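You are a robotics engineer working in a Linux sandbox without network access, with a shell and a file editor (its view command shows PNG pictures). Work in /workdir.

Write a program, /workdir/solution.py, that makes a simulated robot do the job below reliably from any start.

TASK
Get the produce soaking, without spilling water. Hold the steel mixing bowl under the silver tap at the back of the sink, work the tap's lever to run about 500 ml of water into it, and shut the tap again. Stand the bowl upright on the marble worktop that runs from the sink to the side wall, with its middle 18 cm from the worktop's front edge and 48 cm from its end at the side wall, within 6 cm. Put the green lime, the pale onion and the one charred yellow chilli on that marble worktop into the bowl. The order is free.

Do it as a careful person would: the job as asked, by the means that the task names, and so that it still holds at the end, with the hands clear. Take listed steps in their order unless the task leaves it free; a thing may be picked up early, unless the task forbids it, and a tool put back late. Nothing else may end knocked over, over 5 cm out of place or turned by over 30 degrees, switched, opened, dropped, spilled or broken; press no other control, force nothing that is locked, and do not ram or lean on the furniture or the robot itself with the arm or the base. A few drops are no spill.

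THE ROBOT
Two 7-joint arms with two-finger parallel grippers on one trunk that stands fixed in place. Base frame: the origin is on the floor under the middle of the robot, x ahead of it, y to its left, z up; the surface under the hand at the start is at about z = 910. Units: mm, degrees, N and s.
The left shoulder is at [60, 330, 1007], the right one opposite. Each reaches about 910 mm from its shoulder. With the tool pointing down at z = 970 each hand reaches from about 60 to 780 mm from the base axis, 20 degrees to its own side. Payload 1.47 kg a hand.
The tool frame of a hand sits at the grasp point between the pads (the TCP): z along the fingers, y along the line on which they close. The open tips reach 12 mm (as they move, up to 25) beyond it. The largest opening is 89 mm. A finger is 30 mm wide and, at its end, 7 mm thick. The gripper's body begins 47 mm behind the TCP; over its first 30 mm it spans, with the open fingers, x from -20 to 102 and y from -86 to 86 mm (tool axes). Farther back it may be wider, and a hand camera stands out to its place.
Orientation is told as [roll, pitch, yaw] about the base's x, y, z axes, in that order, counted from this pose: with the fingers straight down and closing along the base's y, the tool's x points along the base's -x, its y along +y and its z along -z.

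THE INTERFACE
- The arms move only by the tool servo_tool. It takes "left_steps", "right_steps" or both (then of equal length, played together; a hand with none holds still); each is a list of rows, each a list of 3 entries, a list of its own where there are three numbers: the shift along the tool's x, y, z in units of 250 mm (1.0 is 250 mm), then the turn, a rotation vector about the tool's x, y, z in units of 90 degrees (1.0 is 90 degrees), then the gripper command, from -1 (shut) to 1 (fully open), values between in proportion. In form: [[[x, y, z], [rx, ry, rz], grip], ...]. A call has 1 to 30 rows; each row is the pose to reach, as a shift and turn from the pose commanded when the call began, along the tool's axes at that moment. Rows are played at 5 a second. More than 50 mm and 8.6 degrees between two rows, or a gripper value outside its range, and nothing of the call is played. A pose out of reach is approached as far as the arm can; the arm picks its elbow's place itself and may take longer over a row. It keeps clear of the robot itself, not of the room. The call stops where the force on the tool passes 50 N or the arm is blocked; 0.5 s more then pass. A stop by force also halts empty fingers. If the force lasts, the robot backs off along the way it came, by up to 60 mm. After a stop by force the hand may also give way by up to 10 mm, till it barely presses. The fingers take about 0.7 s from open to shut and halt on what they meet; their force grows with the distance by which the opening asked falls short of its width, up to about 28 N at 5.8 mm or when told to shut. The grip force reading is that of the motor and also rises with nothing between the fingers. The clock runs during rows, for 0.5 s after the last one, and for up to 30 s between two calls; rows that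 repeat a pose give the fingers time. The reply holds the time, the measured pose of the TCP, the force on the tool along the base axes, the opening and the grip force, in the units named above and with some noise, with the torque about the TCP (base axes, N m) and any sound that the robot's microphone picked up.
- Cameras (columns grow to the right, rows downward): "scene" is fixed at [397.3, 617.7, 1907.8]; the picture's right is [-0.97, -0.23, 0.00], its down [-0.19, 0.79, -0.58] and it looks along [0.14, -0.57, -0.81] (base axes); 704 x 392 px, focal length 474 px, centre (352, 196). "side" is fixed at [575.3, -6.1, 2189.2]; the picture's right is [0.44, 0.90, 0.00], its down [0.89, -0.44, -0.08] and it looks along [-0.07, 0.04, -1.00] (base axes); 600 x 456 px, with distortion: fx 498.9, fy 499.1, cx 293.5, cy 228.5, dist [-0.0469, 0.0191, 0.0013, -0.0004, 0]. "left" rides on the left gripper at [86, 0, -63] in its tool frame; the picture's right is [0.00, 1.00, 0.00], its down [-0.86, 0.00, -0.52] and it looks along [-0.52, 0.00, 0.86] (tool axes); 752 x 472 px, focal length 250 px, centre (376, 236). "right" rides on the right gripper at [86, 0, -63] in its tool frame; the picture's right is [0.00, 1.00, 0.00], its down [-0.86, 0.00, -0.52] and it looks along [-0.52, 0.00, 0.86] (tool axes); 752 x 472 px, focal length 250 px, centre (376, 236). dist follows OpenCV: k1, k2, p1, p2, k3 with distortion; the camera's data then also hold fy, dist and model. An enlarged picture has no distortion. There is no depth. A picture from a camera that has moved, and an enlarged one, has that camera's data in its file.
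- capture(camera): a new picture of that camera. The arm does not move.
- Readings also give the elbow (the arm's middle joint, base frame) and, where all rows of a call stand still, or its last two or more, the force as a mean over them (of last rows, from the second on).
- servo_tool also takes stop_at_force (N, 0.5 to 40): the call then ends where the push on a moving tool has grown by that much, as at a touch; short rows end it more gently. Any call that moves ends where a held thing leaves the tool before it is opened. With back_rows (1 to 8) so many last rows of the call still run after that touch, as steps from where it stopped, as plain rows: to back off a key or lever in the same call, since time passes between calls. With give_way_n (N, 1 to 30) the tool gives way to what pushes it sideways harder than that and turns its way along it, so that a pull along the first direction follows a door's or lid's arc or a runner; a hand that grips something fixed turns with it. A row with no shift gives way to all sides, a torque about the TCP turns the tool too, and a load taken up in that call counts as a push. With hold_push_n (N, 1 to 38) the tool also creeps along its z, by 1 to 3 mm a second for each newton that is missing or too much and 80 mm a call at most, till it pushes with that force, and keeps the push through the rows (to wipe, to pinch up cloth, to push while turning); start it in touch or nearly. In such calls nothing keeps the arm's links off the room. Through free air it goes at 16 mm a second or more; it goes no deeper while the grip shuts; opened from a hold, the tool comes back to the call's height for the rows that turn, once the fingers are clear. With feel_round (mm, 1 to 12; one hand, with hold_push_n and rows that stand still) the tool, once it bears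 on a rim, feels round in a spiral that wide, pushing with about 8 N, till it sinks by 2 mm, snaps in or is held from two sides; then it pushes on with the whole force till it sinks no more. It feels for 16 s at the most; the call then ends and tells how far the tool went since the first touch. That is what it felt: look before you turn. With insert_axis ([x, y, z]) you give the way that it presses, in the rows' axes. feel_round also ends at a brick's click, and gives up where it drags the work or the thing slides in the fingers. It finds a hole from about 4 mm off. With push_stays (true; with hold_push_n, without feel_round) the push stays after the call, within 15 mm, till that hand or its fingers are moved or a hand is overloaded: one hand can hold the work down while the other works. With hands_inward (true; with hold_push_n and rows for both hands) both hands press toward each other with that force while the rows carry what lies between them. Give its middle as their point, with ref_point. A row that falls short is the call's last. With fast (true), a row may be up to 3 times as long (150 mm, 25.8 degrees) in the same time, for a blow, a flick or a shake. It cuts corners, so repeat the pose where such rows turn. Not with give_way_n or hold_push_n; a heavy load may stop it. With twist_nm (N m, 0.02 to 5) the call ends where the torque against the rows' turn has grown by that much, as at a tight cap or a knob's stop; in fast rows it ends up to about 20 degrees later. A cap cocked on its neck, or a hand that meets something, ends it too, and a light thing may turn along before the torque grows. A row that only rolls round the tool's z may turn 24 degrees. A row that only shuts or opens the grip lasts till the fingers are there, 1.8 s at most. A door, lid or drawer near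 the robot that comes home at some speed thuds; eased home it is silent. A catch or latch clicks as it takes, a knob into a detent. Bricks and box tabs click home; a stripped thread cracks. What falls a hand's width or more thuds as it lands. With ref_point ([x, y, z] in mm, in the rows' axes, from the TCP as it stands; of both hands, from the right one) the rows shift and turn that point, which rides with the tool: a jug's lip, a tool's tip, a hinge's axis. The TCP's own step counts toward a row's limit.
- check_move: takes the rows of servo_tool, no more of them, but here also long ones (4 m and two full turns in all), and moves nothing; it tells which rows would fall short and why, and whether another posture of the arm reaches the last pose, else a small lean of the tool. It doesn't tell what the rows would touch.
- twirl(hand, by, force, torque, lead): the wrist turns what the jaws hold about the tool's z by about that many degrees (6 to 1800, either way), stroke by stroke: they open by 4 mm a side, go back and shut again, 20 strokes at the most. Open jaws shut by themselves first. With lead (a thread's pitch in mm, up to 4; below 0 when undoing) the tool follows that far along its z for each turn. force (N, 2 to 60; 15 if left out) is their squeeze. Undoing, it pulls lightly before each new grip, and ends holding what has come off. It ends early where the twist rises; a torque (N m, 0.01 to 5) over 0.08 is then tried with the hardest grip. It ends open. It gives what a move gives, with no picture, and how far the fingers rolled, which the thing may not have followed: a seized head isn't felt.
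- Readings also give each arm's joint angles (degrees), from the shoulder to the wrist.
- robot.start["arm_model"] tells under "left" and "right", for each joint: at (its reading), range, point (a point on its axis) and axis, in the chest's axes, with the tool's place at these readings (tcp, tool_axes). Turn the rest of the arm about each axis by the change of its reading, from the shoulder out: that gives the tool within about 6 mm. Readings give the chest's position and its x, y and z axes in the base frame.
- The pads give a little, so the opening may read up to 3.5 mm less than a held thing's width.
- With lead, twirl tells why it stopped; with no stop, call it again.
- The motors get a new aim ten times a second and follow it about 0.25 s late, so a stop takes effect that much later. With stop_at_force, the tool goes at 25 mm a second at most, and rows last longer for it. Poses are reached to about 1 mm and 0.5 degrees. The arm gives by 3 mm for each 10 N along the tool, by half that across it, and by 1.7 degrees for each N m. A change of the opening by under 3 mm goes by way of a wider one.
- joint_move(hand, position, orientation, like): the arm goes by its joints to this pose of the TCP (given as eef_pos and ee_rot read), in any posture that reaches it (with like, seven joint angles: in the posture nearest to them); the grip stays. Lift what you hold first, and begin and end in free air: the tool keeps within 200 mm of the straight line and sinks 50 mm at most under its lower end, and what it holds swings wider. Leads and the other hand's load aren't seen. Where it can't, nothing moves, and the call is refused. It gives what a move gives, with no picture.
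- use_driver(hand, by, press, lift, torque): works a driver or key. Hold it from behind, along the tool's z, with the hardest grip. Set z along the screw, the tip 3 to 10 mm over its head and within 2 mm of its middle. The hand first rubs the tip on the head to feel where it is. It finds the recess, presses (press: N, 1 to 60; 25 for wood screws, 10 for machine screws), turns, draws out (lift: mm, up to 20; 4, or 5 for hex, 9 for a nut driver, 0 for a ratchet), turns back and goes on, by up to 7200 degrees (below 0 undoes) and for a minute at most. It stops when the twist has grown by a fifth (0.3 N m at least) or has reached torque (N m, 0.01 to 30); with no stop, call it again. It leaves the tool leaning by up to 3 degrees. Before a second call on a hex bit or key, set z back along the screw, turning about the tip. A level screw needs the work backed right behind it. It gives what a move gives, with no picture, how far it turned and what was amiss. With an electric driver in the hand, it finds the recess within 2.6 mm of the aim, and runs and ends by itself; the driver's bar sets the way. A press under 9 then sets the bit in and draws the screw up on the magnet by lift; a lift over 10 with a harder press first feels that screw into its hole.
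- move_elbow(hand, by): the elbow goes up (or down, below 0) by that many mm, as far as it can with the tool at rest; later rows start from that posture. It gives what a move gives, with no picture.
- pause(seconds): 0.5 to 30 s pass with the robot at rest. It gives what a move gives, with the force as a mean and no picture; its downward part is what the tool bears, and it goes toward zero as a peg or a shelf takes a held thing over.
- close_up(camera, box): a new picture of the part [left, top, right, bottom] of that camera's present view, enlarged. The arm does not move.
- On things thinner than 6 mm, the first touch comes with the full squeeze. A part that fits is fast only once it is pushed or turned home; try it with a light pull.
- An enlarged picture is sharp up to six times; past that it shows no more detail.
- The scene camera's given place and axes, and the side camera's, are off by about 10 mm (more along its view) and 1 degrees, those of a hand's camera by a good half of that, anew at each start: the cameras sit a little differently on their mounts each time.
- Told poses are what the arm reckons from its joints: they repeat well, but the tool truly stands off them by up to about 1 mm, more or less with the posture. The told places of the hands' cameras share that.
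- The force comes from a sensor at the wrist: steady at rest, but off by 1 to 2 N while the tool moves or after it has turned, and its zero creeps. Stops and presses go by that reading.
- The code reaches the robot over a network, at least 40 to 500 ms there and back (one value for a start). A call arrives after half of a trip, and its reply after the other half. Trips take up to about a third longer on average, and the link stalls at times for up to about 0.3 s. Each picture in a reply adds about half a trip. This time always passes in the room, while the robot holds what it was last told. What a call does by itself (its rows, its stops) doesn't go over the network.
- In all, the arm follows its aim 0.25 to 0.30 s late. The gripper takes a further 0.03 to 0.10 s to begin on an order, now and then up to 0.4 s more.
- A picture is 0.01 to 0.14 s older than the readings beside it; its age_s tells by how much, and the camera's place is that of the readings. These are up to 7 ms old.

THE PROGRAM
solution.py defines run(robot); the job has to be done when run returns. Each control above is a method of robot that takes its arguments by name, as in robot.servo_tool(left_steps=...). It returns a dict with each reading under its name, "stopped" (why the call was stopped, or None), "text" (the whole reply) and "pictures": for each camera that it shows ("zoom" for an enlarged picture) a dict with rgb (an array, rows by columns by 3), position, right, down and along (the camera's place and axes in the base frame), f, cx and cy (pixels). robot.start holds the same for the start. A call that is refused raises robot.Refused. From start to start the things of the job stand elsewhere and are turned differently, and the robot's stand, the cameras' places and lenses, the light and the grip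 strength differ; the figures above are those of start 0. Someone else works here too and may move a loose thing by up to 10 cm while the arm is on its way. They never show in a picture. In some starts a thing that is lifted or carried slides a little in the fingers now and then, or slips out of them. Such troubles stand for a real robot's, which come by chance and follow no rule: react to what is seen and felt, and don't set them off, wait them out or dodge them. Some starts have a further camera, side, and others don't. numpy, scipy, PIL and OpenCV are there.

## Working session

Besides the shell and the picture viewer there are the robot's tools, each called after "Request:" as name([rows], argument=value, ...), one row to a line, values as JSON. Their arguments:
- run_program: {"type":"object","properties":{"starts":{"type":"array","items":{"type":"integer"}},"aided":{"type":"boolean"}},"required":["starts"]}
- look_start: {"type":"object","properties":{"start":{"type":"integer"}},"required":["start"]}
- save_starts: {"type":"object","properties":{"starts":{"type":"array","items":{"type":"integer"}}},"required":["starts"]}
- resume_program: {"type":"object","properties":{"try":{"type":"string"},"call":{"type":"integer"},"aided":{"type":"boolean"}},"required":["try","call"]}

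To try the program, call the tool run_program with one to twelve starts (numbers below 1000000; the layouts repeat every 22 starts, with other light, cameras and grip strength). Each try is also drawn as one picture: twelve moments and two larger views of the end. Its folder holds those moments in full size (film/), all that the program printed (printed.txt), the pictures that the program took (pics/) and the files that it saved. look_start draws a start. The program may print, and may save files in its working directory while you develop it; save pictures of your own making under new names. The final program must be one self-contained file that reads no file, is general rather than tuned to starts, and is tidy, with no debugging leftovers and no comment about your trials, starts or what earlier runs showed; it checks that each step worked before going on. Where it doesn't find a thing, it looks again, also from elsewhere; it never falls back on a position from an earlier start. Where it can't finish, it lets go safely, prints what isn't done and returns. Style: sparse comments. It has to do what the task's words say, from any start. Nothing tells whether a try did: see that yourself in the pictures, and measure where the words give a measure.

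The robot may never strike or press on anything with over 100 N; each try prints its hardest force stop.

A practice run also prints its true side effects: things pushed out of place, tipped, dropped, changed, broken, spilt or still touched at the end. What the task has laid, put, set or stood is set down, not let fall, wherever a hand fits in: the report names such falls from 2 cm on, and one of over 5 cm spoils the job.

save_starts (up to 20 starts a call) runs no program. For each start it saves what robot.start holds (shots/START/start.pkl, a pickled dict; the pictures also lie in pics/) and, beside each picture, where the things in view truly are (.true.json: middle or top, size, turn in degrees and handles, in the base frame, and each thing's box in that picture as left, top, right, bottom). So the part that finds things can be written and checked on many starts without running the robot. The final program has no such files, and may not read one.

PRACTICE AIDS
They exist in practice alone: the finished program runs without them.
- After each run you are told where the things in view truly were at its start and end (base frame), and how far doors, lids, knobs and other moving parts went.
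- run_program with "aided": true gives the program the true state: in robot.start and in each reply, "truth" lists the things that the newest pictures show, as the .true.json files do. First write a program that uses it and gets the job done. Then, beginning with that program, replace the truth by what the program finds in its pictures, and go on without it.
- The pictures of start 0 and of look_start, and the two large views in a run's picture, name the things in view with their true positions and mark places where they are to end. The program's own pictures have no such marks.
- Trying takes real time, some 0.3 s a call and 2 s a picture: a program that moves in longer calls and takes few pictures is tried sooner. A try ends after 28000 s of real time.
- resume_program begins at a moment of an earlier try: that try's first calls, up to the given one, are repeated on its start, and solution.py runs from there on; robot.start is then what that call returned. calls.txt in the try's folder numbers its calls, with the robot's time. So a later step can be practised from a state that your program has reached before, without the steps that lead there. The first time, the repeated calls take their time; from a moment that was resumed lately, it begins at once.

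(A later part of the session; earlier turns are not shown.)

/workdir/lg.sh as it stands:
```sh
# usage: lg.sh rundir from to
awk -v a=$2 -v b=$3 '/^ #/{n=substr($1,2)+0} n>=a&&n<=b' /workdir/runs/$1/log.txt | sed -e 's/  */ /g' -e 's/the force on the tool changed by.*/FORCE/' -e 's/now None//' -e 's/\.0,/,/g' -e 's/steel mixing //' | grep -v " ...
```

```bash
cd /workdir && cat dev/p5_job.py
```

```text
WANTED_ML = 500.0
SHUTTING_TIME = 0.55
GOAL = np.array([188.0, 480.0])
TRIES = 4
# Where the right camera stands and what it looks at, from the worktop's corner.
VIEWS = [((110, 330, 1380), (200, 330, TOP)), ((300, 230, 1400), (400, 230, TOP)),
         ((40, 170, 1280), (120, 150, TOP)), ((300, 520, 1340), (400, 500, TOP)),
         ((380, 330, 1290), (500, 250, TOP)), ((10, 500, 1320), (90, 480, TOP))]


def trend(log):
    """Slope and offset of a line through (time, value) pairs, heedless of stray ones."""
    times, values = np.transpose(log)
    return siegelslopes(values, times)


class Job:
    def __init__(self, robot):
        readings = dict(robot.start)
        self.robot = robot
        self.left, self.right = Hand(robot, "left", readings), Hand(robot, "right", readings)
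        self.left_eye, self.eye = Eye(robot, self.left), Eye(robot, self.right)
        self.rng = np.random.default_rng(0)
        self.room = None
        self.water = 0.0
        self.tare = BOWL_WEIGHT * ML_PER_N
        self.tap_open = False
        self.set_down = None
        self.inside = {}
        self.tries = Counter()

    def planner(self, hand):
        return Planner(hand, self.room, (self.left if hand is self.right else self.right).balls())

    def travel(self, hand, q, carried=None):
        carried = hand_balls(hand.opening) if carried is None else carried
        planner = self.planner(hand)
        for attempt in range(5):
            staging = planner.staging(q, carried, self.rng)
            if all(hand.swing(stop) for stop in planner.route(staging, carried, self.rng, direct=attempt == 0)):
                break
        else:
            raise Failed(f"the {hand.name} arm finds no way")
        if staging is not q:
            expect_clear(hand.move(*hand.pose_at(q)))

    def find_room(self):
        """Find the sink unit, and with it how the hands' cameras sit."""
        eyes = [self.left_eye, self.eye]
        for place in (None, (290, 130, 1280), (350, 120, 1250), (260, 150, 1300)):
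            if place:
                self.left.move(place, TOOL_DOWN, WIDEST, stop_at_force=6)
                self.right.move(np.multiply(place, (1, -1, 1)), TOOL_DOWN, WIDEST, stop_at_force=6)
            pictures = [eye.look() for eye in eyes]
            seats = [find_seat(picture) for picture in pictures]
            found = all(seat is not None for seat in seats) and find_corner(pictures, seats)
            if found:
                self.room = Room(found[0])
                for eye, seat, tilt in zip(eyes, seats, found[1]):
                    eye.seat, eye.tilt = seat, tilt
                return
        raise Failed("the sink isn't to be seen")

    def look_from(self, place, target):
        q = plan_view(self.planner(self.right), place, target, hand_balls(self.right.opening), self.rng)
        if q is not None:
            self.travel(self.right, q)
        return self.eye.look()

    def survey(self):
        """Find the bowl and the produce, from as many places as it takes."""
        room, bowl, produce = self.room, None, {}
        roll_wanted = room.bowl is None
        for place, target in VIEWS:
            picture = self.look_from(room.corner + place, room.corner + target)
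            if roll_wanted:
                room.roll = find_roll(picture, room)
                roll_wanted = room.roll is None
            bowl = find_bowl(picture, room, least=0.45) if bowl is None else bowl
            if bowl is None:
                continue
            room.bowl = bowl
            for piece in find_inside(picture, room):
                self.inside[piece.name] = piece.balls() - [*bowl, 0, 0]
            for name in HALF_SIZES:
                piece = produce.get(name) or find_piece(picture, room, name)
                if piece:
                    produce[name] = piece
                    self.inside.pop(name, None)
            if len(produce) + len(self.inside) == len(HALF_SIZES) and not roll_wanted:
                break
        room.produce = produce
        if bowl is None:
            raise Failed("the bowl isn't to be seen on the worktop")

    def take_bowl(self, before, heading):
        hand = self.right
        hand.grip(RIM_OPENING)
        self.travel(hand, before)
        for _ in range(2):
            seen = find_bowl(self.eye.look(), self.room)
            if seen is None or norm(seen - self.room.bowl) > 15:
                raise Failed("the bowl isn't where it was")
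            self.room.bowl = seen
            pose = held_bowl(at_height(seen, RIM), heading)
            expect_clear(hand.move(*back_off(pose, 76), speed=100))
        hand.move(*pose, stop_at_force=6)
        if norm(hand.pose[0] - pose[0]) > 6:
            raise Failed("the fingers met the bowl too early")
        if not 4 < hand.grip(0) < 22:
            raise Failed("the bowl's wall isn't between the fingers")
        self.set_down, self.room.bowl = self.stand_bowl, None
        expect_clear(hand.move(*held_bowl(at_height(seen, RIM + 28), heading, CARRY_TILT), speed=40))

    def bowl_load(self):
        if self.right.opening < 4:
            raise Failed("the bowl left the hand")
        return bowl_in_hand(hanging=self.right.opening > 21)

    def bowl_weight(self):
        return BOWL_WEIGHT + self.water / ML_PER_N

    def carry_bowl(self, goal):
        hand = self.right
        for extra in (0, 12, 24):
            carried = self.bowl_load() + [0, 0, 0, extra]
            if not hand.play(low_path(self.room, hand.target, goal, carried), stop_at_force=10):
                return
            self.bowl_load()
            hand.shift(10 * unit(hand.read("contact_force") + self.bowl_weight() * EZ), speed=30)
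        raise Failed("the bowl is held up on its way")

    def free_spots(self):
        """Places where the bowl stands clear of the produce, the nearest to the goal first."""
        goal = self.room.corner[:2] + GOAL
        spots = goal + np.mgrid[-90:200:6, -250:50:6].reshape(2, -1).T
        cost = norm(spots - goal)
        for name, piece in self.room.produce.items():
            near = bowl_radius(RIM - TOP - 2 * piece.height) + piece.length + (100 if self.tries[name] > 1 else 15)
            cost += 20 * np.maximum(near - norm(spots - piece.centre[:2]), 0)
        for _ in range(10):
            spot = spots[np.argmin(cost)]
            cost[norm(spots - spot) < 28] = np.inf
            yield spot

    def stand_bowl(self):
        hand = self.right
        spot, heading = plan_set_down(self.planner(hand), self.free_spots(), self.bowl_load())
        self.carry_bowl(held_bowl(at_height(spot, RIM), heading, CARRY_TILT))
        hand.move(*held_bowl(at_height(spot, RIM - 3), heading, 2.0), speed=25, stop_at_force=self.bowl_weight())
        hand.grip(hand.opening + 3, hand.opening + 8, hand.opening + 15, RIM_OPENING)
        self.set_down, self.room.bowl = None, spot
        expect_clear(hand.move(*back_off(hand.target, RIM_BACK_OFF), stop_at_force=6))

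    def move_bowl(self):
        self.take_bowl(*plan_take(self.planner(self.right), next(self.free_spots()), self.rng))
        self.stand_bowl()

    def fetch_water(self):
        hub = self.room.corner + LEVER_HUB
        sink_only = Room(self.room.corner)
        at_lever = plan_lever(Planner(self.left, sink_only, None), hub, self.rng)
        left_balls = self.left.kin.balls(at_lever, hand_balls(20)).reshape(-1, 4)
        before, heading, under = plan_fill(self.planner(self.right), left_balls, self.rng)
        self.take_bowl(before, heading)
        self.carry_bowl(under)
        expect_clear(self.right.move(*under, stop_at_force=10))
        self.left.grip(LEVER_OPENING)
        try:
            self.travel(self.left, at_lever[0])
            self.work_tap(hub)
        finally:
            self.travel(self.left, PARKED)
        self.stand_bowl()

    def see_lever(self, hub):
        hand, (place, axes) = self.left, self.left.target
        for step in ((-15, 0, 15), (0, -15, 20), (0, 0, 0)):
            seen = find_lever(self.left_eye.look(), hub)
            if seen is not None:
                return seen
            expect_clear(hand.move(place + step, axes, speed=60))
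        raise Failed("the tap's lever isn't to be seen")

    def work_tap(self, expected):
        axes = self.left.target[1]
        hub = self.see_lever(expected)
        pose = (hub + PIN_HELD_AT * LEVER_WAY - PIN_AHEAD * axes[:, 2], axes)
        try:
            with self.lever_held(pose):
                self.bowl_load()
                self.tare = np.median([self.weigh()[1] for _ in range(3)]) - self.water
                try:
                    self.pour(pose, hub)
                finally:
                    self.shut_tap(pose, hub)
        finally:
            for _ in range(2):
                if not self.tap_open and self.see_lever(hub)[0] > hub[0] - 2.5:
                    break
                with self.lever_held(pose):
                    self.shut_tap(pose, hub)

    @contextmanager
    def lever_held(self, pose):
        hand = self.left
        expect_clear(hand.move(*back_off(pose, LEVER_BACK_OFF), speed=60))
        before = hand.q
        try:
            expect_clear(hand.move(*pose, stop_at_force=6))
            if not 4 < hand.grip(0) < 20:
                raise Failed("the lever isn't between the fingers")
            yield
        finally:
            hand.grip(LEVER_OPENING)
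            if hand.move(*back_off(pose, LEVER_BACK_OFF), speed=60):
                hand.swing(before)

    def weigh(self, seconds=0.5):
        """The time and the load on the right hand, in ml of water."""
        hand = self.right
        hand.readings.update(self.robot.pause(seconds=seconds))
        balance_point = in_tool(-10 * EZ, held_bowl(np.zeros(3), 0.0))[0]
        print("W", hand.readings["time"], round(hand.weight_at(balance_point) * ML_PER_N), round(-102 * hand.read("mean force")[2]))  # DEBUG
        return hand.readings["time"], hand.weight_at(balance_point) * ML_PER_N

    def pour(self, pose, hub):
        """Open the tap and return when it is time to shut it."""
        self.tap_open = True
        for angle in (14.0, 17.0, 20.0, 23.0):
            expect_clear(self.left.move(*lever_pose(pose, hub, angle), speed=35))
            log = [self.weigh() for _ in range(4)]
            if trend(log)[0] > 14:
                break
        delay = (log[3][0] - log[0][0]) / 3 - 0.5
        while trend(log[-6:])[0] > 7:
            self.bowl_load()
            flow, offset = trend(log[-12:])
            to_go = (WANTED_ML + self.tare - offset) / flow - self.right.readings["time"] - delay - SHUTTING_TIME
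            if to_go < (delay + 0.5) / 2:
                return
            log.append(self.weigh(0.5 if to_go > 2 * delay + 1.3 else max(to_go - delay, 0.5)))
        raise Failed("no water reaches the bowl")

    def shut_tap(self, pose, hub):
        """Push the lever home until the bowl gains no more weight."""
        self.tap_open = True
        for past in (5.5, 8.0, 11.0):
            self.left.move(*lever_pose(pose, hub, -past), speed=50)
            log = [self.weigh() for _ in range(4)]
            self.water = max(np.median(log, 0)[1] - self.tare, 0)
            if trend(log)[0] < 7:
                self.tap_open = False
                break
        print("WATER", self.water)  # DEBUG
        self.left.move(*lever_pose(pose, hub, 3.5 - past), speed=30)

    def put_in(self, name):
        piece = self.room.produce.pop(name)
        held = self.pick(piece)
        if not any(self.lower_into_bowl(piece, held) for _ in range(TRIES)):
            raise Failed(f"the {piece.name} can't be set down in the bowl")

    def pick(self, piece):
        """Take a piece up; returns its balls in the tool's axes."""
        hand = self.right
        hand.grip(wide_enough(piece))
        for _ in range(TRIES):
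            above, axes = plan_pick(self.planner(hand), piece, self.rng)
            self.travel(hand, above)
            planned, piece = piece, self.find_again(piece)
            if not piece.differs(planned):
                break
        else:
            raise Failed(f"the {piece.name} doesn't stay in place")
        pose = grasp_pose(piece, axes)
        expect_clear(hand.move(*between(pose, hover_pose(pose), [0.7])[0], speed=100))
        planned, piece = piece, self.find_again(piece)
        if piece.differs(planned):
            raise Failed(f"the {piece.name} was moved")
        pose = grasp_pose(piece, axes)
        hand.move(*pose, stop_at_force=5)
        if norm(hand.pose[0] - pose[0]) > 6:
            raise Failed(f"the fingers met something above the {piece.name}")
        if not 2 * piece.width - 18 < hand.grip(0) < 2 * piece.width + 13:
            raise Failed(f"the {piece.name} isn't between the fingers")
        held = in_tool(piece.balls(), pose)
        self.set_down = lambda: self.put_back(above, pose, held)
        expect_clear(hand.shift(12 * EZ, speed=50))
        expect_clear(hand.move(*hover_pose(pose), speed=100))
        return held

    def put_back(self, above, pose, held):
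        hand = self.right
        if norm(hand.pose[0] - pose[0]) > 100:
            self.travel(hand, above, with_hand(hand.opening, held))
        hand.move(*pose, stop_at_force=4)

    def find_again(self, piece):
        seen = find_piece(self.eye.look(), self.room, piece.name)
        if not seen:
            raise Failed(f"the {piece.name} isn't where it was")
        return seen

    def lower_into_bowl(self, piece, held):
        """Rest the held piece in the bowl; returns whether it got down there."""
        hand, room = self.right, self.room
        inside = np.vstack([NOTHING, *self.inside.values()])
        above, spot, axes = plan_drop(self.planner(hand), piece, held, inside, self.rng)
        self.travel(hand, above, with_hand(hand.opening, held))
        if hand.opening < 4:
            raise Failed(f"the {piece.name} left the hand")
        planned, seen = room.bowl, find_bowl(self.eye.look(), room)
        if seen is None:
            return False
        room.bowl = seen
        if norm(seen - planned) > 20:
            return False
        pose = drop_pose(seen, spot, held, axes)
        expect_clear(hand.move(pose[0] + 135 * EZ, axes, speed=100))
        for push in (3, 7):
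            if hand.pose[0][2] > pose[0][2] + 8 and hand.opening > 4:
                hand.move(pose[0] - 4 * EZ, stop_at_force=push)
        down = hand.pose[0][2] < pose[0][2] + 35
        if down:
            hand.grip(min(hand.opening + 14, WIDEST))
            self.set_down = None
        expect_clear(hand.move(*over_bowl(pose), speed=80))
        return down

    def let_go(self):
        """Set down what the right hand holds, open it and draw it back."""
        hand = self.right
        hand.target = hand.pose
        if self.set_down and hand.grip(0) > 4:
            try:
                self.set_down()
            except (Failed, self.robot.Refused):
                if self.set_down:
                    hand.shift(-250 * EZ, stop_at_force=4)
        self.set_down = None
        hand.grip(min(hand.opening + 20, WIDEST))
        if hand.pose[0][2] < RIM + 40:
            hand.move(*hover_pose(hand.target), stop_at_force=8)

    def off_goal(self):
        return self.room.bowl is None or norm(self.room.bowl - self.room.corner[:2] - GOAL) > 52

    def next_step(self):
        """The name and action of what is to be done next; None if nothing more can be done."""
        room, tries = self.room, self.tries
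        steps = [("water", self.fetch_water)] if self.water < 0.87 * WANTED_ML else []
        reach = {name: norm(piece.centre - self.right.kin.shoulder) for name, piece in room.produce.items()}
        names = sorted(reach, key=lambda name: (tries[name], reach[name]))
        misplaced = norm(room.bowl - next(self.free_spots())) > 38
        if misplaced and all(tries[name] > 1 + tries["make room"] for name in names):
            steps.append(("make room" if names else "place", self.move_bowl))
        steps += [(name, partial(self.put_in, name)) for name in names]
        return next((step for step in steps if tries[step[0]] < TRIES), None)

    def work(self):
        self.find_room()
        self.travel(self.left, PARKED)
        while self.tries["look"] < TRIES:
            name = "look"
            try:
                self.survey()
                step = self.next_step()
                if not step:
                    return
                name, action = step
                action()
            except (Failed, self.robot.Refused) as trouble:
                print(f"Setback: {trouble}")
                self.let_go()
            self.tries[name] += 1

    def left_to_do(self):
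        items = [f"the {name} isn't seen in the bowl" for name in HALF_SIZES if name not in self.inside]
        if abs(self.water - WANTED_ML) > 0.15 * WANTED_ML:
            items.append(f"the bowl holds about {self.water:.0f} ml of water")
        if self.tap_open:
            items.append("the tap may still run")
        if self.room is None or self.off_goal():
            items.append("the bowl isn't in its place")
        return items


def run(robot):
    robot = Spy(robot)  # DEBUG
    job = Job(robot)
    try:
        job.work()
    except (Failed, robot.Refused) as trouble:
        print(f"Giving up: {trouble}")
    for item in job.left_to_do():
        print(f"Not done: {item}")
```

View /workdir/runs/024_start200001/film.png

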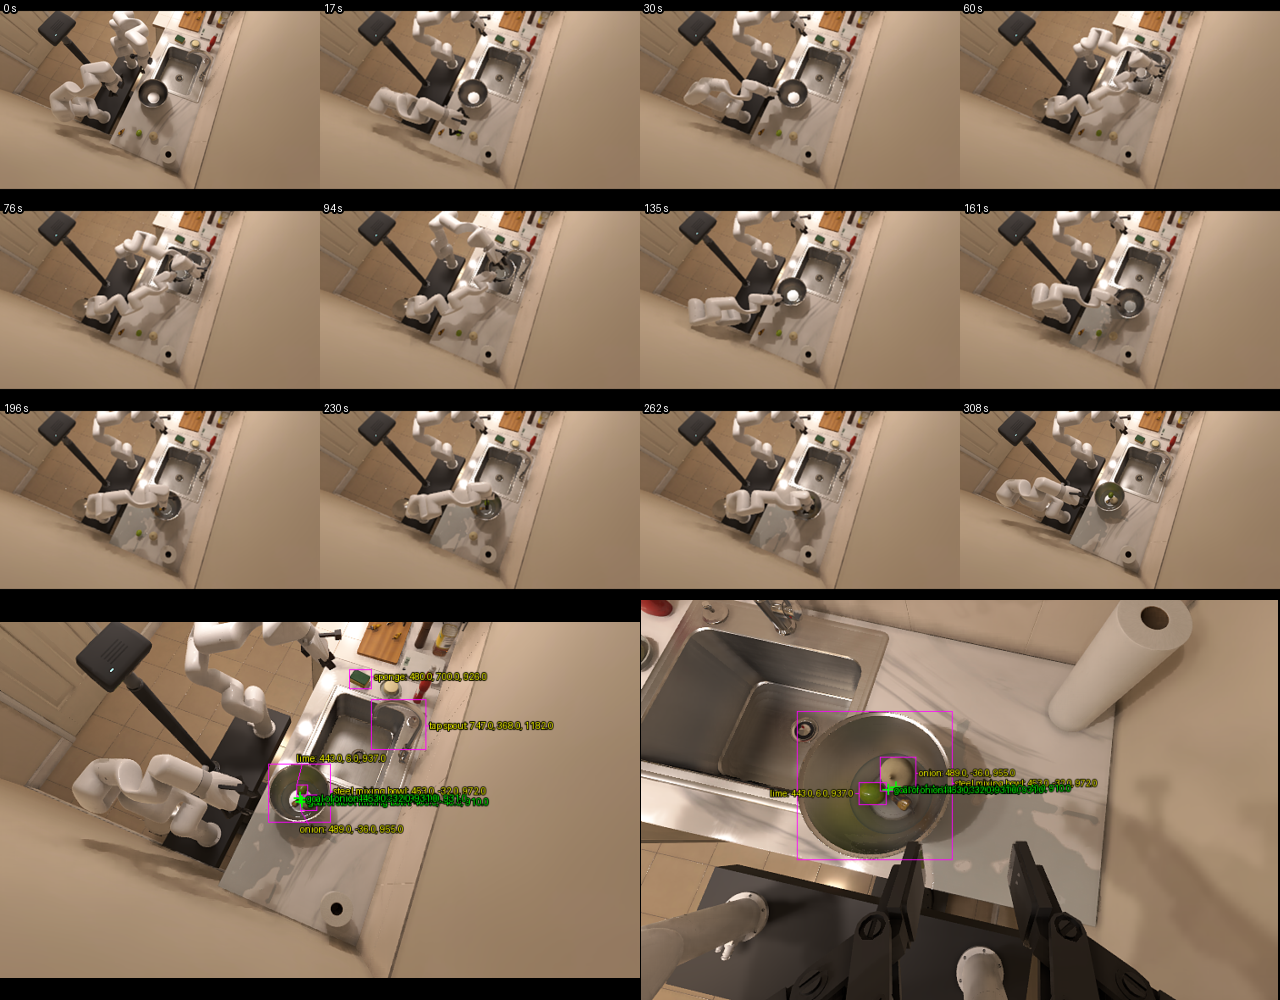

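```bash
cd /workdir && bash lg.sh 024_start200001 0 20 260; echo ......; bash lg.sh 024_start200001 48 80 420
```

```text
 #1 capture left
 #2 capture right
seat [ 81.5 0.9 -48.1] 0.69
seat [ 92.4 -4.4 -62.5] 0.59
corner [ 270.9 -519.3 0.3 0. 0.2 0.4 0.3 0.5] 0.65
 #3 joint l t5.7 p [ 430 525 1205] F [5.8, -1.4, 2.4] T [0.08, 0.86, 0.24] o 88.8 0.1 q [-24 -35 -3 123 -1 57 -2] dq 0
 #4 servo l t6.9 p [ 384 482 1228] F [5.8, -1.5, 1.9] T [0.1, 0.82, 0.25] o 88.8 0.0 q [-24 -45 0 125 -1 64 1]
view [0. 1. 0.] 44 [ 5. -52.2 10.7 122.5 7.7 67.6 -3. ]
 #5 joint r t10.5 p [ 373 -142 1165] F [-0.9, -0.8, -2.7] T [0.15, -0.13, -0.02] o 88.8 0.1 q [ 17 -23 8 108 8 90 -51] dq 1
 #6 joint r t12.4 p [ 410 -108 1233] F [-1.4, -1, -4.6] T [0.21, -0.61, 0.06] o 88.8 0.0 q [ 2 -42 24 123 8 55 6] dq 0
 #7 servo r t13.8 p [ 360 -200 1275] F [-1.2, -0.7, -4.7] T [0.19, -0.57, 0.04] o 88.8 0.1 q [ 5 -52 11 123 7 67 -3]
 #8 capture right
circles 20.0 [ 753.9 -397.3] 0.68
circles 122.5 [469.9 2.7] 0.74
round lime 922.0 [414.3 -11.7 28.8] 0.0
round onion 922.0 [479.6 61.4 110.1] 0.01
round lime 910.0 [ 481.3 -342. -94.5] 0.99
round onion 910.0 [ 603. -319.9 -81.3] 0.97
view [0. 0. 0.] 54 [ -0.3 -21.5 4.2 102.9 0. 56.1 1.4]
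 #9 joint r t17.5 p [ 550 -290 1296] F [-1.4, -0.8, -4.7] T [0.11, -0.62, 0.08] o 88.8 0.0 q [ 0 -21 4 103 0 56 2] dq 0
 #10 capture right
round lime 922.0 [414.3 -11.7 28.8] 0.0
round onion 922.0 [450.8 64.4 31.9] 0.01
chilli [ 339.1 -391.7] 68 1644 1389
fill 8 22 36 [ -5.4 -46.1 33.7 137. 31.2 64.1 -110.7] [(array([345., 874., 989.]), 70, 8, 24, 30)]
 #11 servo r t24.2 p [ 550 -290 1296] F [-1.43, -0.86, -4.49] T [0.11, -0.64, 0.07] o 50.1 0.1 q [ 0 -21 4 103 0 56 2]
 #12 joint r t27.2 p [ 349 -84 1074] F [-0.5, -0.3, -2.6] T [0.12, -0.18, 0.0] o 50.1 0.0 q [ -2 -45 32 138 29 63 -108] dq 3
 #13 capture right
circles 122.5 [469.9 1.7] 0.59
 #14 servo r t28.6 p [ 354 -82 1062] F [-0.5, -0.4, -2.5] T [0.13, -0.17, 0.0] o 50.1 0.1 q [ -2 -44 33 139 29 60 -109]
 #15 capture right
circles 122.5 [469.9 1.7] 0.58
 #16 servo r t30.0 p [ 354 -82 1062] F [-0.48, -0.31, -2.41] T [0.09, -0.15, 0.0] o 50.1 0.1 q [ -2 -44 33 139 29 60 -109]
 #17 servo r t33.6 p [376 -65 991] F [0.1, 0, 0.0] T [0, 0.01, 0.0] o 50.1 0.1 q [ -4 -35 40 144 32 46 -109]
 #18 servo r t34.9 p [376 -65 991] F [0.31, 0.06, -0.07] T [0.01, -0.03, -0.05] o 13.5 26.7 q [ -4 -35 40 144 32 45 -109]
 #19 servo r t36.3 p [ 380 -63 1007] F [0, 0.1, -3.6] T [-0.23, 0.29, -0.01] o 13.5 26.2 q [ -1 -38 38 146 35 41 -111]
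 #20 servo r t54.0 p [578 253 929] F [0.1, 0.3, -2.2] T [-0.47, 0.17, 0.01] o 13.5 26.2 q [ 22 56 43 62 -29 45 -102]
......
 #48 servo l t88.3 p [ 823 303 1047] F [-6.3, -2.4, 0.4] T [0.08, 0.15, 0.04] o 11.1 27.8 q [ 32 34 -36 85 15 19 3]
 #49 servo l t89.8 p [ 823 303 1047] F [-0.18, -0.36, -0.05] T [0.02, -0.03, 0.02] o 35.7 0.2 q [ 32 34 -36 85 15 19 3]
 #50 servo l t91.6 p [ 780 297 1084] F [0.1, 0, 0.0] T [0.01, 0.01, 0.02] o 35.7 0.0 q [ 41 25 -43 95 9 19 6]
 #51 capture left
lever [0. 0. 0.] 1.0
 #52 joint l t94.4 p [ 629 200 1276] F [-0.4, 0.9, 0.3] T [-0.08, 0.01, -0.09] o 35.7 0.1 q [ 26 -11 -13 104 2 34 -3] dq 0
 #53 joint l t97.2 p [ 431 518 1216] F [0.4, 0, -0.8] T [0.04, -0.01, 0.02] o 35.7 0.0 q [-24 -35 -2 122 0 58 -2] dq 0
 #54 servo l t99.0 p [ 384 482 1228] F [0.4, -0.3, -0.7] T [0.06, -0.01, 0.03] o 35.7 0.0 q [-24 -45 -1 125 -1 65 0]
setdown [ 22. 24. 22. 21. 21. -126. -116. -125.]
 #55 servo r t119.4 p [ 396 -100 1018] F [0.4, 0.2, -8.3] T [-0.72, 0.46, -0.02] o 15.6 25.1 q [-141 31 173 146 8 42 -116] the right forearm leant on something, up to 52 N stopped in row 22 (right hand): the arm was blocked (forearm on something outside); the commanded pose is now the measured one
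 #56 servo r t120.6 p [ 403 -96 1013] F [0.2, -0.2, -8.1] T [-0.68, 0.51, 0.01] o 15.6 25.6 q [-137 29 168 144 6 41 -114] the right forearm leant on something, up to 20 N
 #57 servo r t122.3 p [ 399 -96 1008] F [0.2, -0.2, -2.3] T [-0.25, -0.07, -0.26] o 15.3 26.5 q [-137 29 169 145 5 41 -114] the right forearm leant on something, up to 64 N stopped in row 1 (right hand): the arm was blocked (forearm on something outside); the commanded pose is now the measured one
 #58 servo r t124.7 p [395 -83 995] F [1.4, 1.1, -0.9] T [-0.1, 0.14, -0.1] o 15.3 25.9 q [-135 30 168 151 7 32 -117] the right forearm leant on something, up to 180 N stopped in row 3 (right hand): the arm was blocked (forearm on something outside); the commanded pose is now the measured one
 #59 servo_tool REFUSED row 1 steps farther than a row can; nothing moved
Setback: row 1 steps farther than a row can; nothing moved
 #60 servo r t125.6 p [395 -84 994] F [0.6, 1.67, -1.65] T [0.34, 0.05, -0.04] o 15.3 26.0 q [-135 30 168 151 7 32 -117] the right forearm leant on something, up to 175 N
setdown [-100. -100. -100. -100. -57. -60. -47. -58.]
setdown [-100. -100. -100. -100. -61. -66. -59. -64.]
setdown [-100. -100. -100. -100. -69. -72. -61. -69.]
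setdown [-100. -100. -100. -100. -44. -47. -32. -46.]
setdown [-100. -100. -100. -100. -49. -50. -32. -48.]
setdown [-100. -100. -100. -100. -73. -77. -71. -74.]
setdown [-100. -100. -100. -100. -49. -55. -45. -53.]
setdown [-100. -100. -100. -100. -62. -63. -46. -100.]
setdown [-100. -100. -100. -100. -35. -36. -22. -36.]
setdown [-100. -100. -100. -100. -62. -70. -67. -67.]
 #61 servo r t134.7 p [395 -82 990] F [-2.1, -2.7, 4.2] T [-0.04, 0.28, 0.05] o 14.7 25.7 q [-135 31 168 152 8 30 -118] the right forearm leant on something, up to 220 N stopped in row 1 (right hand): FORCE
 #62 servo r t139.9 p [ 418 -104 967] F [-5.93, -5.5, 19.02] T [0.12, 0.09, 0.13] o 35.7 1.3 q [-132 29 159 157 11 18 -128] the right forearm leant on something, up to 455 N stopped in row 1 (right hand): the arm was blocked (forearm on something outside); the commanded pose is now the measured one
 #63 servo r t142.1 p [ 434 -122 965] F [-0.3, -1, 7.6] T [0.35, -0.25, 0.18] o 36.0 3.0 q [-134 27 159 155 10 19 -129] the right forearm leant on something, up to 384 N stopped in row 1 (right hand): the arm was blocked (forearm on something outside); the commanded pose is now the measured one
view [ 0. -0. 0.] 77 [ -2.5 -53.3 17.1 121.4 8. 68.8 7.8]
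 #64 joint r t144.5 p [ 446 -129 964] F [-2.7, -3, 7.9] T [0.28, -0.1, 0.14] o 35.7 2.2 q [-132 25 155 153 10 20 -127] dq 79 the right forearm leant on something, up to 207 N stopped (right hand): the arm was blocked (forearm on something outside); the commanded pose is now the measured one
Setback: a move ended early: stopped (right hand): the arm was blocked (forearm on something outside); the commanded pose is now the measured one
 #65 servo r t146.6 p [ 451 -137 962] F [-0.31, 0.45, 1.16] T [0, 0.03, 0.01] o 55.2 0.2 q [-132 25 154 153 9 20 -127] the right forearm leant on something, up to 178 N
 #66 servo r t149.2 p [ 436 -129 961] F [-5.1, -7.1, 11.7] T [0.64, -0.44, 0.04] o 56.1 1.4 q [-133 26 157 152 5 25 -124] the right forearm leant on something, up to 198 N stopped in row 2 (right hand): FORCE
view [ 2. 1. -1.] 96 [-17.5 -57.1 21.1 120.9 21.3 71.7 -5. ]
 #67 joint r t152.3 p [ 440 -134 960] F [-4.6, -4.9, 11.6] T [0.48, -0.16, 0.18] o 56.4 2.7 q [-132 25 154 151 6 26 -126] dq 59 the right forearm leant on something, up to 135 N stopped (right hand): the arm was blocked (forearm on something outside); the commanded pose is now the measured one
Setback: a move ended early: stopped (right hand): the arm was blocked (forearm on something outside); the commanded pose is now the measured one
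 #68 servo r t154.8 p [ 444 -145 956] F [-3.79, -2.92, 8.17] T [0.02, 0.04, 0.02] o 75.9 0.2 q [-136 24 158 150 12 28 -131] the right forearm leant on something, up to 175 N stopped in row 1 (right hand): the arm was blocked (forearm on something outside); the commanded pose is now the measured one
 #69 servo r t157.6 p [ 442 -148 965] F [0.2, 1.3, 0.8] T [-0.06, -0.03, 0.02] o 76.5 0.8 q [-142 24 163 149 13 31 -132] the right forearm leant on something, up to 78 N stopped in row 2 (right hand): the arm was blocked (forearm on something outside); the commanded pose is now the measured one
view [-0. -0. 0.] 82 [ -5.1 -54. 14. 122.3 16. 69.2 -10.3]
 #70 joint r t160.8 p [507 -41 983] F [-0.3, 0, 1.0] T [0.02, -0.09, 0.01] o 75.9 0.1 q [-73 -10 99 116 26 51 -58] dq 0
 #71 joint r t163.1 p [ 412 -130 1222] F [-1.1, -1, -2.3] T [0.16, -0.33, 0.08] o 75.9 0.0 q [ -7 -47 26 126 18 56 -4] dq 0
 #72 servo r t164.6 p [ 361 -201 1276] F [-1.3, -0.6, -2.3] T [0.11, -0.36, 0.03] o 75.9 0.1 q [ -4 -54 14 122 15 69 -10]
 #73 capture right
circles 20.0 [ 752.9 -396.3] 0.68
circles 122.5 [609.9 -53.3] 0.73
round lime 922.0 [554.3 -67.7 28.8] 0.0
round onion 922.0 [620.7 -17.6 6.5] 0.01
round lime 910.0 [ 481.2 -341.4 -92.3] 0.97
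round onion 910.0 [ 602.9 -319.9 -84.8] 0.92
view [ 2. -1. -0.] 78 [-19.6 -22.6 18. 102.5 10.2 56.8 -5.5]
 #74 joint r t167.5 p [ 552 -292 1295] F [-1, -0.5, -2.6] T [0.06, -0.37, 0.05] o 75.9 0.1 q [-20 -22 18 102 10 57 -6] dq 0
 #75 capture right
round lime 922.0 [554.3 -67.7 28.8] 0.0
round onion 922.0 [624.1 -22.3 -8.2] 0.01
chilli [ 338.9 -391.7] 67 1650 1395
 #76 servo r t168.8 p [ 551 -292 1295] F [-0.99, -0.59, -2.36] T [0.06, -0.32, 0.04] o 59.1 0.1 q [-20 -23 18 102 10 57 -6]
pick chilli 37 h,p,l,s 247 1 0 0 [ -2.6 -39.8 -8.1 140.2 -4.3 78.7 -75.3] 2697
 #77 joint r t172.1 p [ 337 -393 1032] F [-0.5, -0.6, -1.0] T [0.1, -0.08, -0.01] o 59.1 0.0 q [ -2 -40 -9 140 -5 79 -75] dq 0
 #78 capture right
chilli [ 334.4 -391.5] 71 1654 1429
 #79 servo r t173.4 p [ 334 -392 1004] F [-0.6, -0.5, -1.0] T [0.08, -0.1, 0.01] o 59.1 0.0 q [ -2 -41 -9 145 -5 74 -75]
 #80 capture right
chilli [ 334.7 -391.1] 72 1648 1378
```

```bash
cd /workdir && sed -n 18,24p runs/024_start200001/calls.txt | cut -c1-600; cat dev/dbg.py; bash lg.sh 024_start200001 20 26 260; cat tmp/g2.py; cat dev/fake.py; grep -l "leant" runs/*/log.txt
```

```text
18 34.9 s servo_tool
19 36.3 s servo_tool
20 54.0 s servo_tool
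21 54.8 s servo_tool
22 56.0 s servo_tool
23 58.1 s joint_move
24 60.0 s joint_move


import json
np.set_printoptions(precision=1, suppress=True, linewidth=220)
import builtins
_log = open('log.txt', 'w')
def print(*a, **k): builtins.print(*a, file=_log, flush=True)
class Spy:
    def __init__(s, robot):
        s._r = robot; s.start = robot.start; s.Refused = robot.Refused; s.n = 0; s.truth = {}; s.rd = dict(robot.start)
        s._t(robot.start)
    def _t(s, r):
        for t in r.get('truth') or []:
            o = s.truth.get(t['name'])
            if o and 'centre' in t and (norm(np.array(o['centre']) - t['centre']) > 2.5 or o.get('now') != t.get('now')):
                print('   TRUTH', s.n, t['name'], t['centre'], 'tilt', t.get('tilt'), 'now', t.get('now'))
            s.truth[t['name']] = t
        if r.get('pictures'):
            json.dump(dict(truth=r.get('truth'), **{k: s.rd[k] for k in s.rd if k.endswith(('eef_pos', 'ee_rot', 'opening'))}), open('t%03d.json' % s.n, 'w'))
    def __getattr__(s, k):
        f = getattr(s._r, k)
        def g(**kw):
            s.n += 1
            try: r = f(**kw)
            except s._r.Refused as e:
                print(' #%d %s REFUSED %s' % (s.n, k, e)); raise
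            s.rd.update(r)
            hs = [h for h in ('left', 'right') if h + '_steps' in kw or kw.get('hand') == h or (k == 'pause' and h == 'right')]
            if 'time' in r:
                for n in hs:
                    ex = [l[:150] for l in r['text'].split('\n') if not l.startswith(('left_', 'right_', 'chest', 'time', 'stops so far', 'hardest')) and 'joints allow' not in l]
                    print(' #%d %s %s t%s' % (s.n, k[:5], n[0], r['time']), 'p', np.round(r[n + '_eef_pos']).astype(int), 'F', r.get(n + '_mean force', r[n + '_contact_force']), 'T', r[n + '_wrist_torque'], 'o', r[n + '_opening'], r[n + '_finger_force'],
                          'q', np.round(r[n + '_joint angles']).astype(int), *(['dq', int(np.abs(np.array(r[n + '_joint angles']) - kw['like']).max())] if 'like' in kw else []), *ex)
            else: print(' #%d %s %s' % (s.n, k, kw.get('camera')))
            s._t(r)
            return r
        return g
 #20 servo r t54.0 p [578 253 929] F [0.1, 0.3, -2.2] T [-0.47, 0.17, 0.01] o 13.5 26.2 q [ 22 56 43 62 -29 45 -102]
 #21 servo r t54.8 p [578 253 929] F [0.05, 0.02, -3.34] T [-0.36, 0.13, 0.0] o 13.5 26.2 q [ 22 56 43 62 -29 45 -102]
 #22 servo l t56.0 p [ 385 482 1228] F [5.88, -1.58, 2.1] T [0.09, 0.86, 0.27] o 36.0 0.1 q [-24 -45 -1 125 -1 65 1]
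 #23 joint l t58.1 p [ 584 125 1250] F [5.3, -0.7, 3.1] T [0.19, 0.8, -0.24] o 36.0 0.1 q [ 9 -14 10 107 9 38 -9] dq 0
 #24 joint l t60.0 p [ 781 296 1085] F [5.4, -1.6, 2.7] T [0.08, 0.78, 0.21] o 36.0 0.1 q [ 41 25 -43 95 10 20 6] dq 1
 #25 capture left
lever [-0.2 0. 0. ] 1.0
 #26 servo l t61.1 p [ 781 296 1084] F [5.2, -1.5, 2.7] T [0.08, 0.77, 0.19] o 36.0 0.0 q [ 41 25 -43 95 10 20 6]
import sys,glob,re; A=sys.argv[1:]; __name__='x'
exec(open('dev/fake.py').read())
r=Fake(0,0); res=[]
for d in sorted(sum([glob.glob(f'runs/{a}*') for a in A],[])):
    L=open(d+'/log.txt').read(); c=np.array(re.findall(r'corner \[(.*)\]',L)[-1].split(),float)[:2]; room=Room(c)
    for h in 'r':
        k=r.kin['left' if h=='l' else 'right']
        M=re.findall(r' #(\d+) \w+ %s t.* o (\S+) \S+ q \[(.*?)\]'%h,L); q=np.array([m[2].split() for m in M],float)
        b=k.balls(q,NOTHING); g=room.fixed_gap(b); i,j=np.unravel_index(g.argmin(),g.shape)
        res.append((round(g.min()),d[5:],h,M[i][0],int(k.link[j])))
print(sorted(res)[:25])
import os; os.environ['OMP_NUM_THREADS']='1'; os.environ['OPENBLAS_NUM_THREADS']='1'
import pickle,time,sys,traceback,io,contextlib
src=''.join(open('/workdir/dev/'+f).read() for f in ('p1_core.py','p2_hand.py','p3_plan.py','p4_see.py','p5_job.py'))
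V=os.environ.get('V')
exec(compile('\n'.join(l if V and 'Spy' not in l or '# DEBUG' not in l else '' for l in src.split('\n')),'sol','exec'))
np.set_printoptions(precision=0,suppress=True,linewidth=200)
START=pickle.load(open('/workdir/shots/0/start.pkl','rb'))
class Fake:
    class Refused(Exception): pass
    def __init__(s,seed,faults):
        g=s.g=np.random.default_rng(seed); s.start=START; s.rd=dict(START); s.faults=faults
        s.corner=np.array([g.choice([220,270,320,370],p=[.07,.13,.5,.3]),g.choice([-620,-570,-520])],float)
        while True:
            b=g.uniform([110,365],[385,525]); P={'chilli':g.uniform([30,55],[330,300]),'lime':g.uniform([28,70],[480,420]),'onion':g.uniform([170,40],[570,460])}
            pts=list(P.values())+[np.array([530,95])]
            if min(norm(p-b) for p in pts)>178 and min(norm(p-q) for i,p in enumerate(pts) for q in pts[:i])>95 and norm(pts[2]-pts[3])>115: break
        s.bowl=b+s.corner; s.roll=s.corner+[530,95]
        s.P={n:Piece(n,p+s.corner,None if n=='onion' else g.uniform(0,180)) for n,p in P.items()}; s.inb={}
        s.desc=f'{s.corner} b{b} '+' '.join(f'{n}{p}' for n,p in P.items())+f" h{s.P['chilli'].heading:.0f}"
        s.kin={h:Kinematics(START['arm_model'][h],np.array(START['chest position'])) for h in ('left','right')}
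        s.q={h:np.array(START[h+'_joint angles'],float) for h in s.kin}; s.held=None; s.n=0; s.ev=[]
    def pose(s,h): p,a=s.kin[h].pose(s.q[h][None]); return p[0],a[0]
    def reply(s,text=''):
        s.n+=1
        for h in s.kin:
            p,a=s.pose(h); s.rd[h+'_eef_pos']=p; s.rd[h+'_ee_rot']=Rotation.from_matrix(a@TOOL_DOWN).as_euler('xyz',degrees=True); s.rd[h+'_joint angles']=s.q[h]
        return dict(s.rd,stopped=None,text=text)
    def free(s,xy,n):
        r=xy-s.corner; R=130 if n=='bowl' else 40
        if not (R*.7<r[0]<615-R and R<r[1]<(560 if n=='bowl' else 600)): return False
        return all(norm(xy-p.centre[:2])>R+42 for m,p in s.P.items() if m!=n) and norm(xy-s.roll)>R+62 and (n=='bowl' or s.bowl is None or norm(xy-s.bowl)>170)
    def release(s):
        p,a=s.pose('right')
        if s.held[0]=='bowl': s.bowl=(p+a@s.held[1])[:2]
        else:
            n=s.held[0]; c=(p+a@s.held[1])[:2]
            if norm(c-s.bowl)<125: s.inb[n]=(c-s.bowl)*min(1,40/norm(c-s.bowl))
            else: s.P[n]=Piece(n,c,None if n=='onion' else s.g.uniform(0,180))
        s.held=None
    def trouble(s):
        if not s.faults: return
        if s.g.random()<0.06:
            n=s.g.choice(list(s.P)+(['bowl'] if s.bowl is not None else ['x']))
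            for _ in range(30 if n!='x' else 0):
                xy=(s.bowl if n=='bowl' else s.P[n].centre[:2])+unit(s.g.normal(size=2))*s.g.uniform(40,100)
                if s.free(xy,n):
                    if n=='bowl': s.bowl=xy
                    else: s.P[n]=Piece(n,xy,s.P[n].heading)
                    print('~moved',n,xy-s.corner); break
        if s.held and s.held[0]!='bowl' and s.g.random()<0.1:
            n=s.held[0]; s.release(); s.rd['right_opening']=0; print('~slip',n)
    def servo_tool(s,left_steps=None,right_steps=None,**k):
        h='left' if left_steps else 'right'; rows=left_steps or right_steps; p0,a0=s.pose(h); last=(p0,a0); text=''
        assert len(rows)<=30
        for sh,rv,g in rows:
            p=p0+a0@np.array(sh)*250; a=a0@Rotation.from_rotvec(np.radians(np.array(rv)*90)).as_matrix()
            if norm(p-last[0])>50 or np.degrees(norm(rotvec(a@last[1].T)))>8.6: print('!row'); raise s.Refused('row')
            last=p,a; q,miss=s.kin[h].solve(p,a,s.q[h][None]); s.q[h]=q[0]
            if miss[0]>3: text='out of reach'
        ask=(g+1)*44.4; p,a=s.pose(h)
        if h=='right':
            if s.held and ask>s.held[2]+1: s.release()
            if not s.held and ask<1 and s.rd['right_opening']>20:
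                if s.bowl is not None and abs(norm(p[:2]-s.bowl)-115)<10 and p[2]<RIM: s.held=('bowl',a.T@(at_height(s.bowl,RIM-44)-p),14); s.bowl=None
                for n,pc in list(s.P.items()):
                    if not s.held and norm(pc.centre-p)<35: s.held=(n,a.T@(pc.centre-p),2*pc.width-3); del s.P[n]
            if s.held: ask=s.held[2]
        s.rd[h+'_opening']=ask
        return s.reply(text)
    def joint_move(s,hand,position,orientation,like):
        if hand=='right': s.trouble()
        s.q[hand]=np.array(like); return s.reply()
W=[None]
Eye.look=lambda s:None
def find_seat(p): return CAMERA_PLACE
def find_corner(p,s): return W[0].corner,np.zeros((2,3))
def find_roll(p,r): return W[0].roll
def find_bowl(p,r,least=0): return W[0].bowl
def find_piece(p,r,n): return None if W[0].faults and W[0].pose('right')[0][2]>1130 and W[0].g.random()<.35 else W[0].P.get(n)
def find_inside(p,r): return [Piece(n,W[0].bowl+c,None if n=='onion' else 0,BOWL_FLOOR) for n,c in W[0].inb.items()]
def wt(s,hub):
    s.water=500; w=W[0]
    if w.faults and w.g.random()<.5: w.held=(*w.held[:2],24); w.rd['right_opening']=s.right.readings['right_opening']=24; print('~hang',round(s.planner(s.right).room.gap(s.right.kin.balls(s.right.q[None],bowl_in_hand(True))).min()))
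Job.work_tap=wt
if __name__=='__main__':
  for seed in eval(sys.argv[1]):
    r=W[0]=Fake(seed,len(sys.argv)>2); t=time.process_time(); o=io.StringIO()
    with contextlib.redirect_stdout(o):
        try: run(r)
        except Exception: print('CRASH',traceback.format_exc())
    ok=len(r.inb)==3 and r.bowl is not None and norm(r.bowl-r.corner-GOAL)<55 and 'Not done' not in o.getvalue()
    print(seed,'ok' if ok else 'FAIL',r.n,'%.0fs'%(time.process_time()-t),(r.desc+' | '+o.getvalue().replace('\n','\n' if V else '; ')) if o.getvalue() else '',flush=True)
runs/015_start15/log.txt
runs/022_start59/log.txt
runs/023_start43/log.txt
runs/024_start200001/log.txt
```

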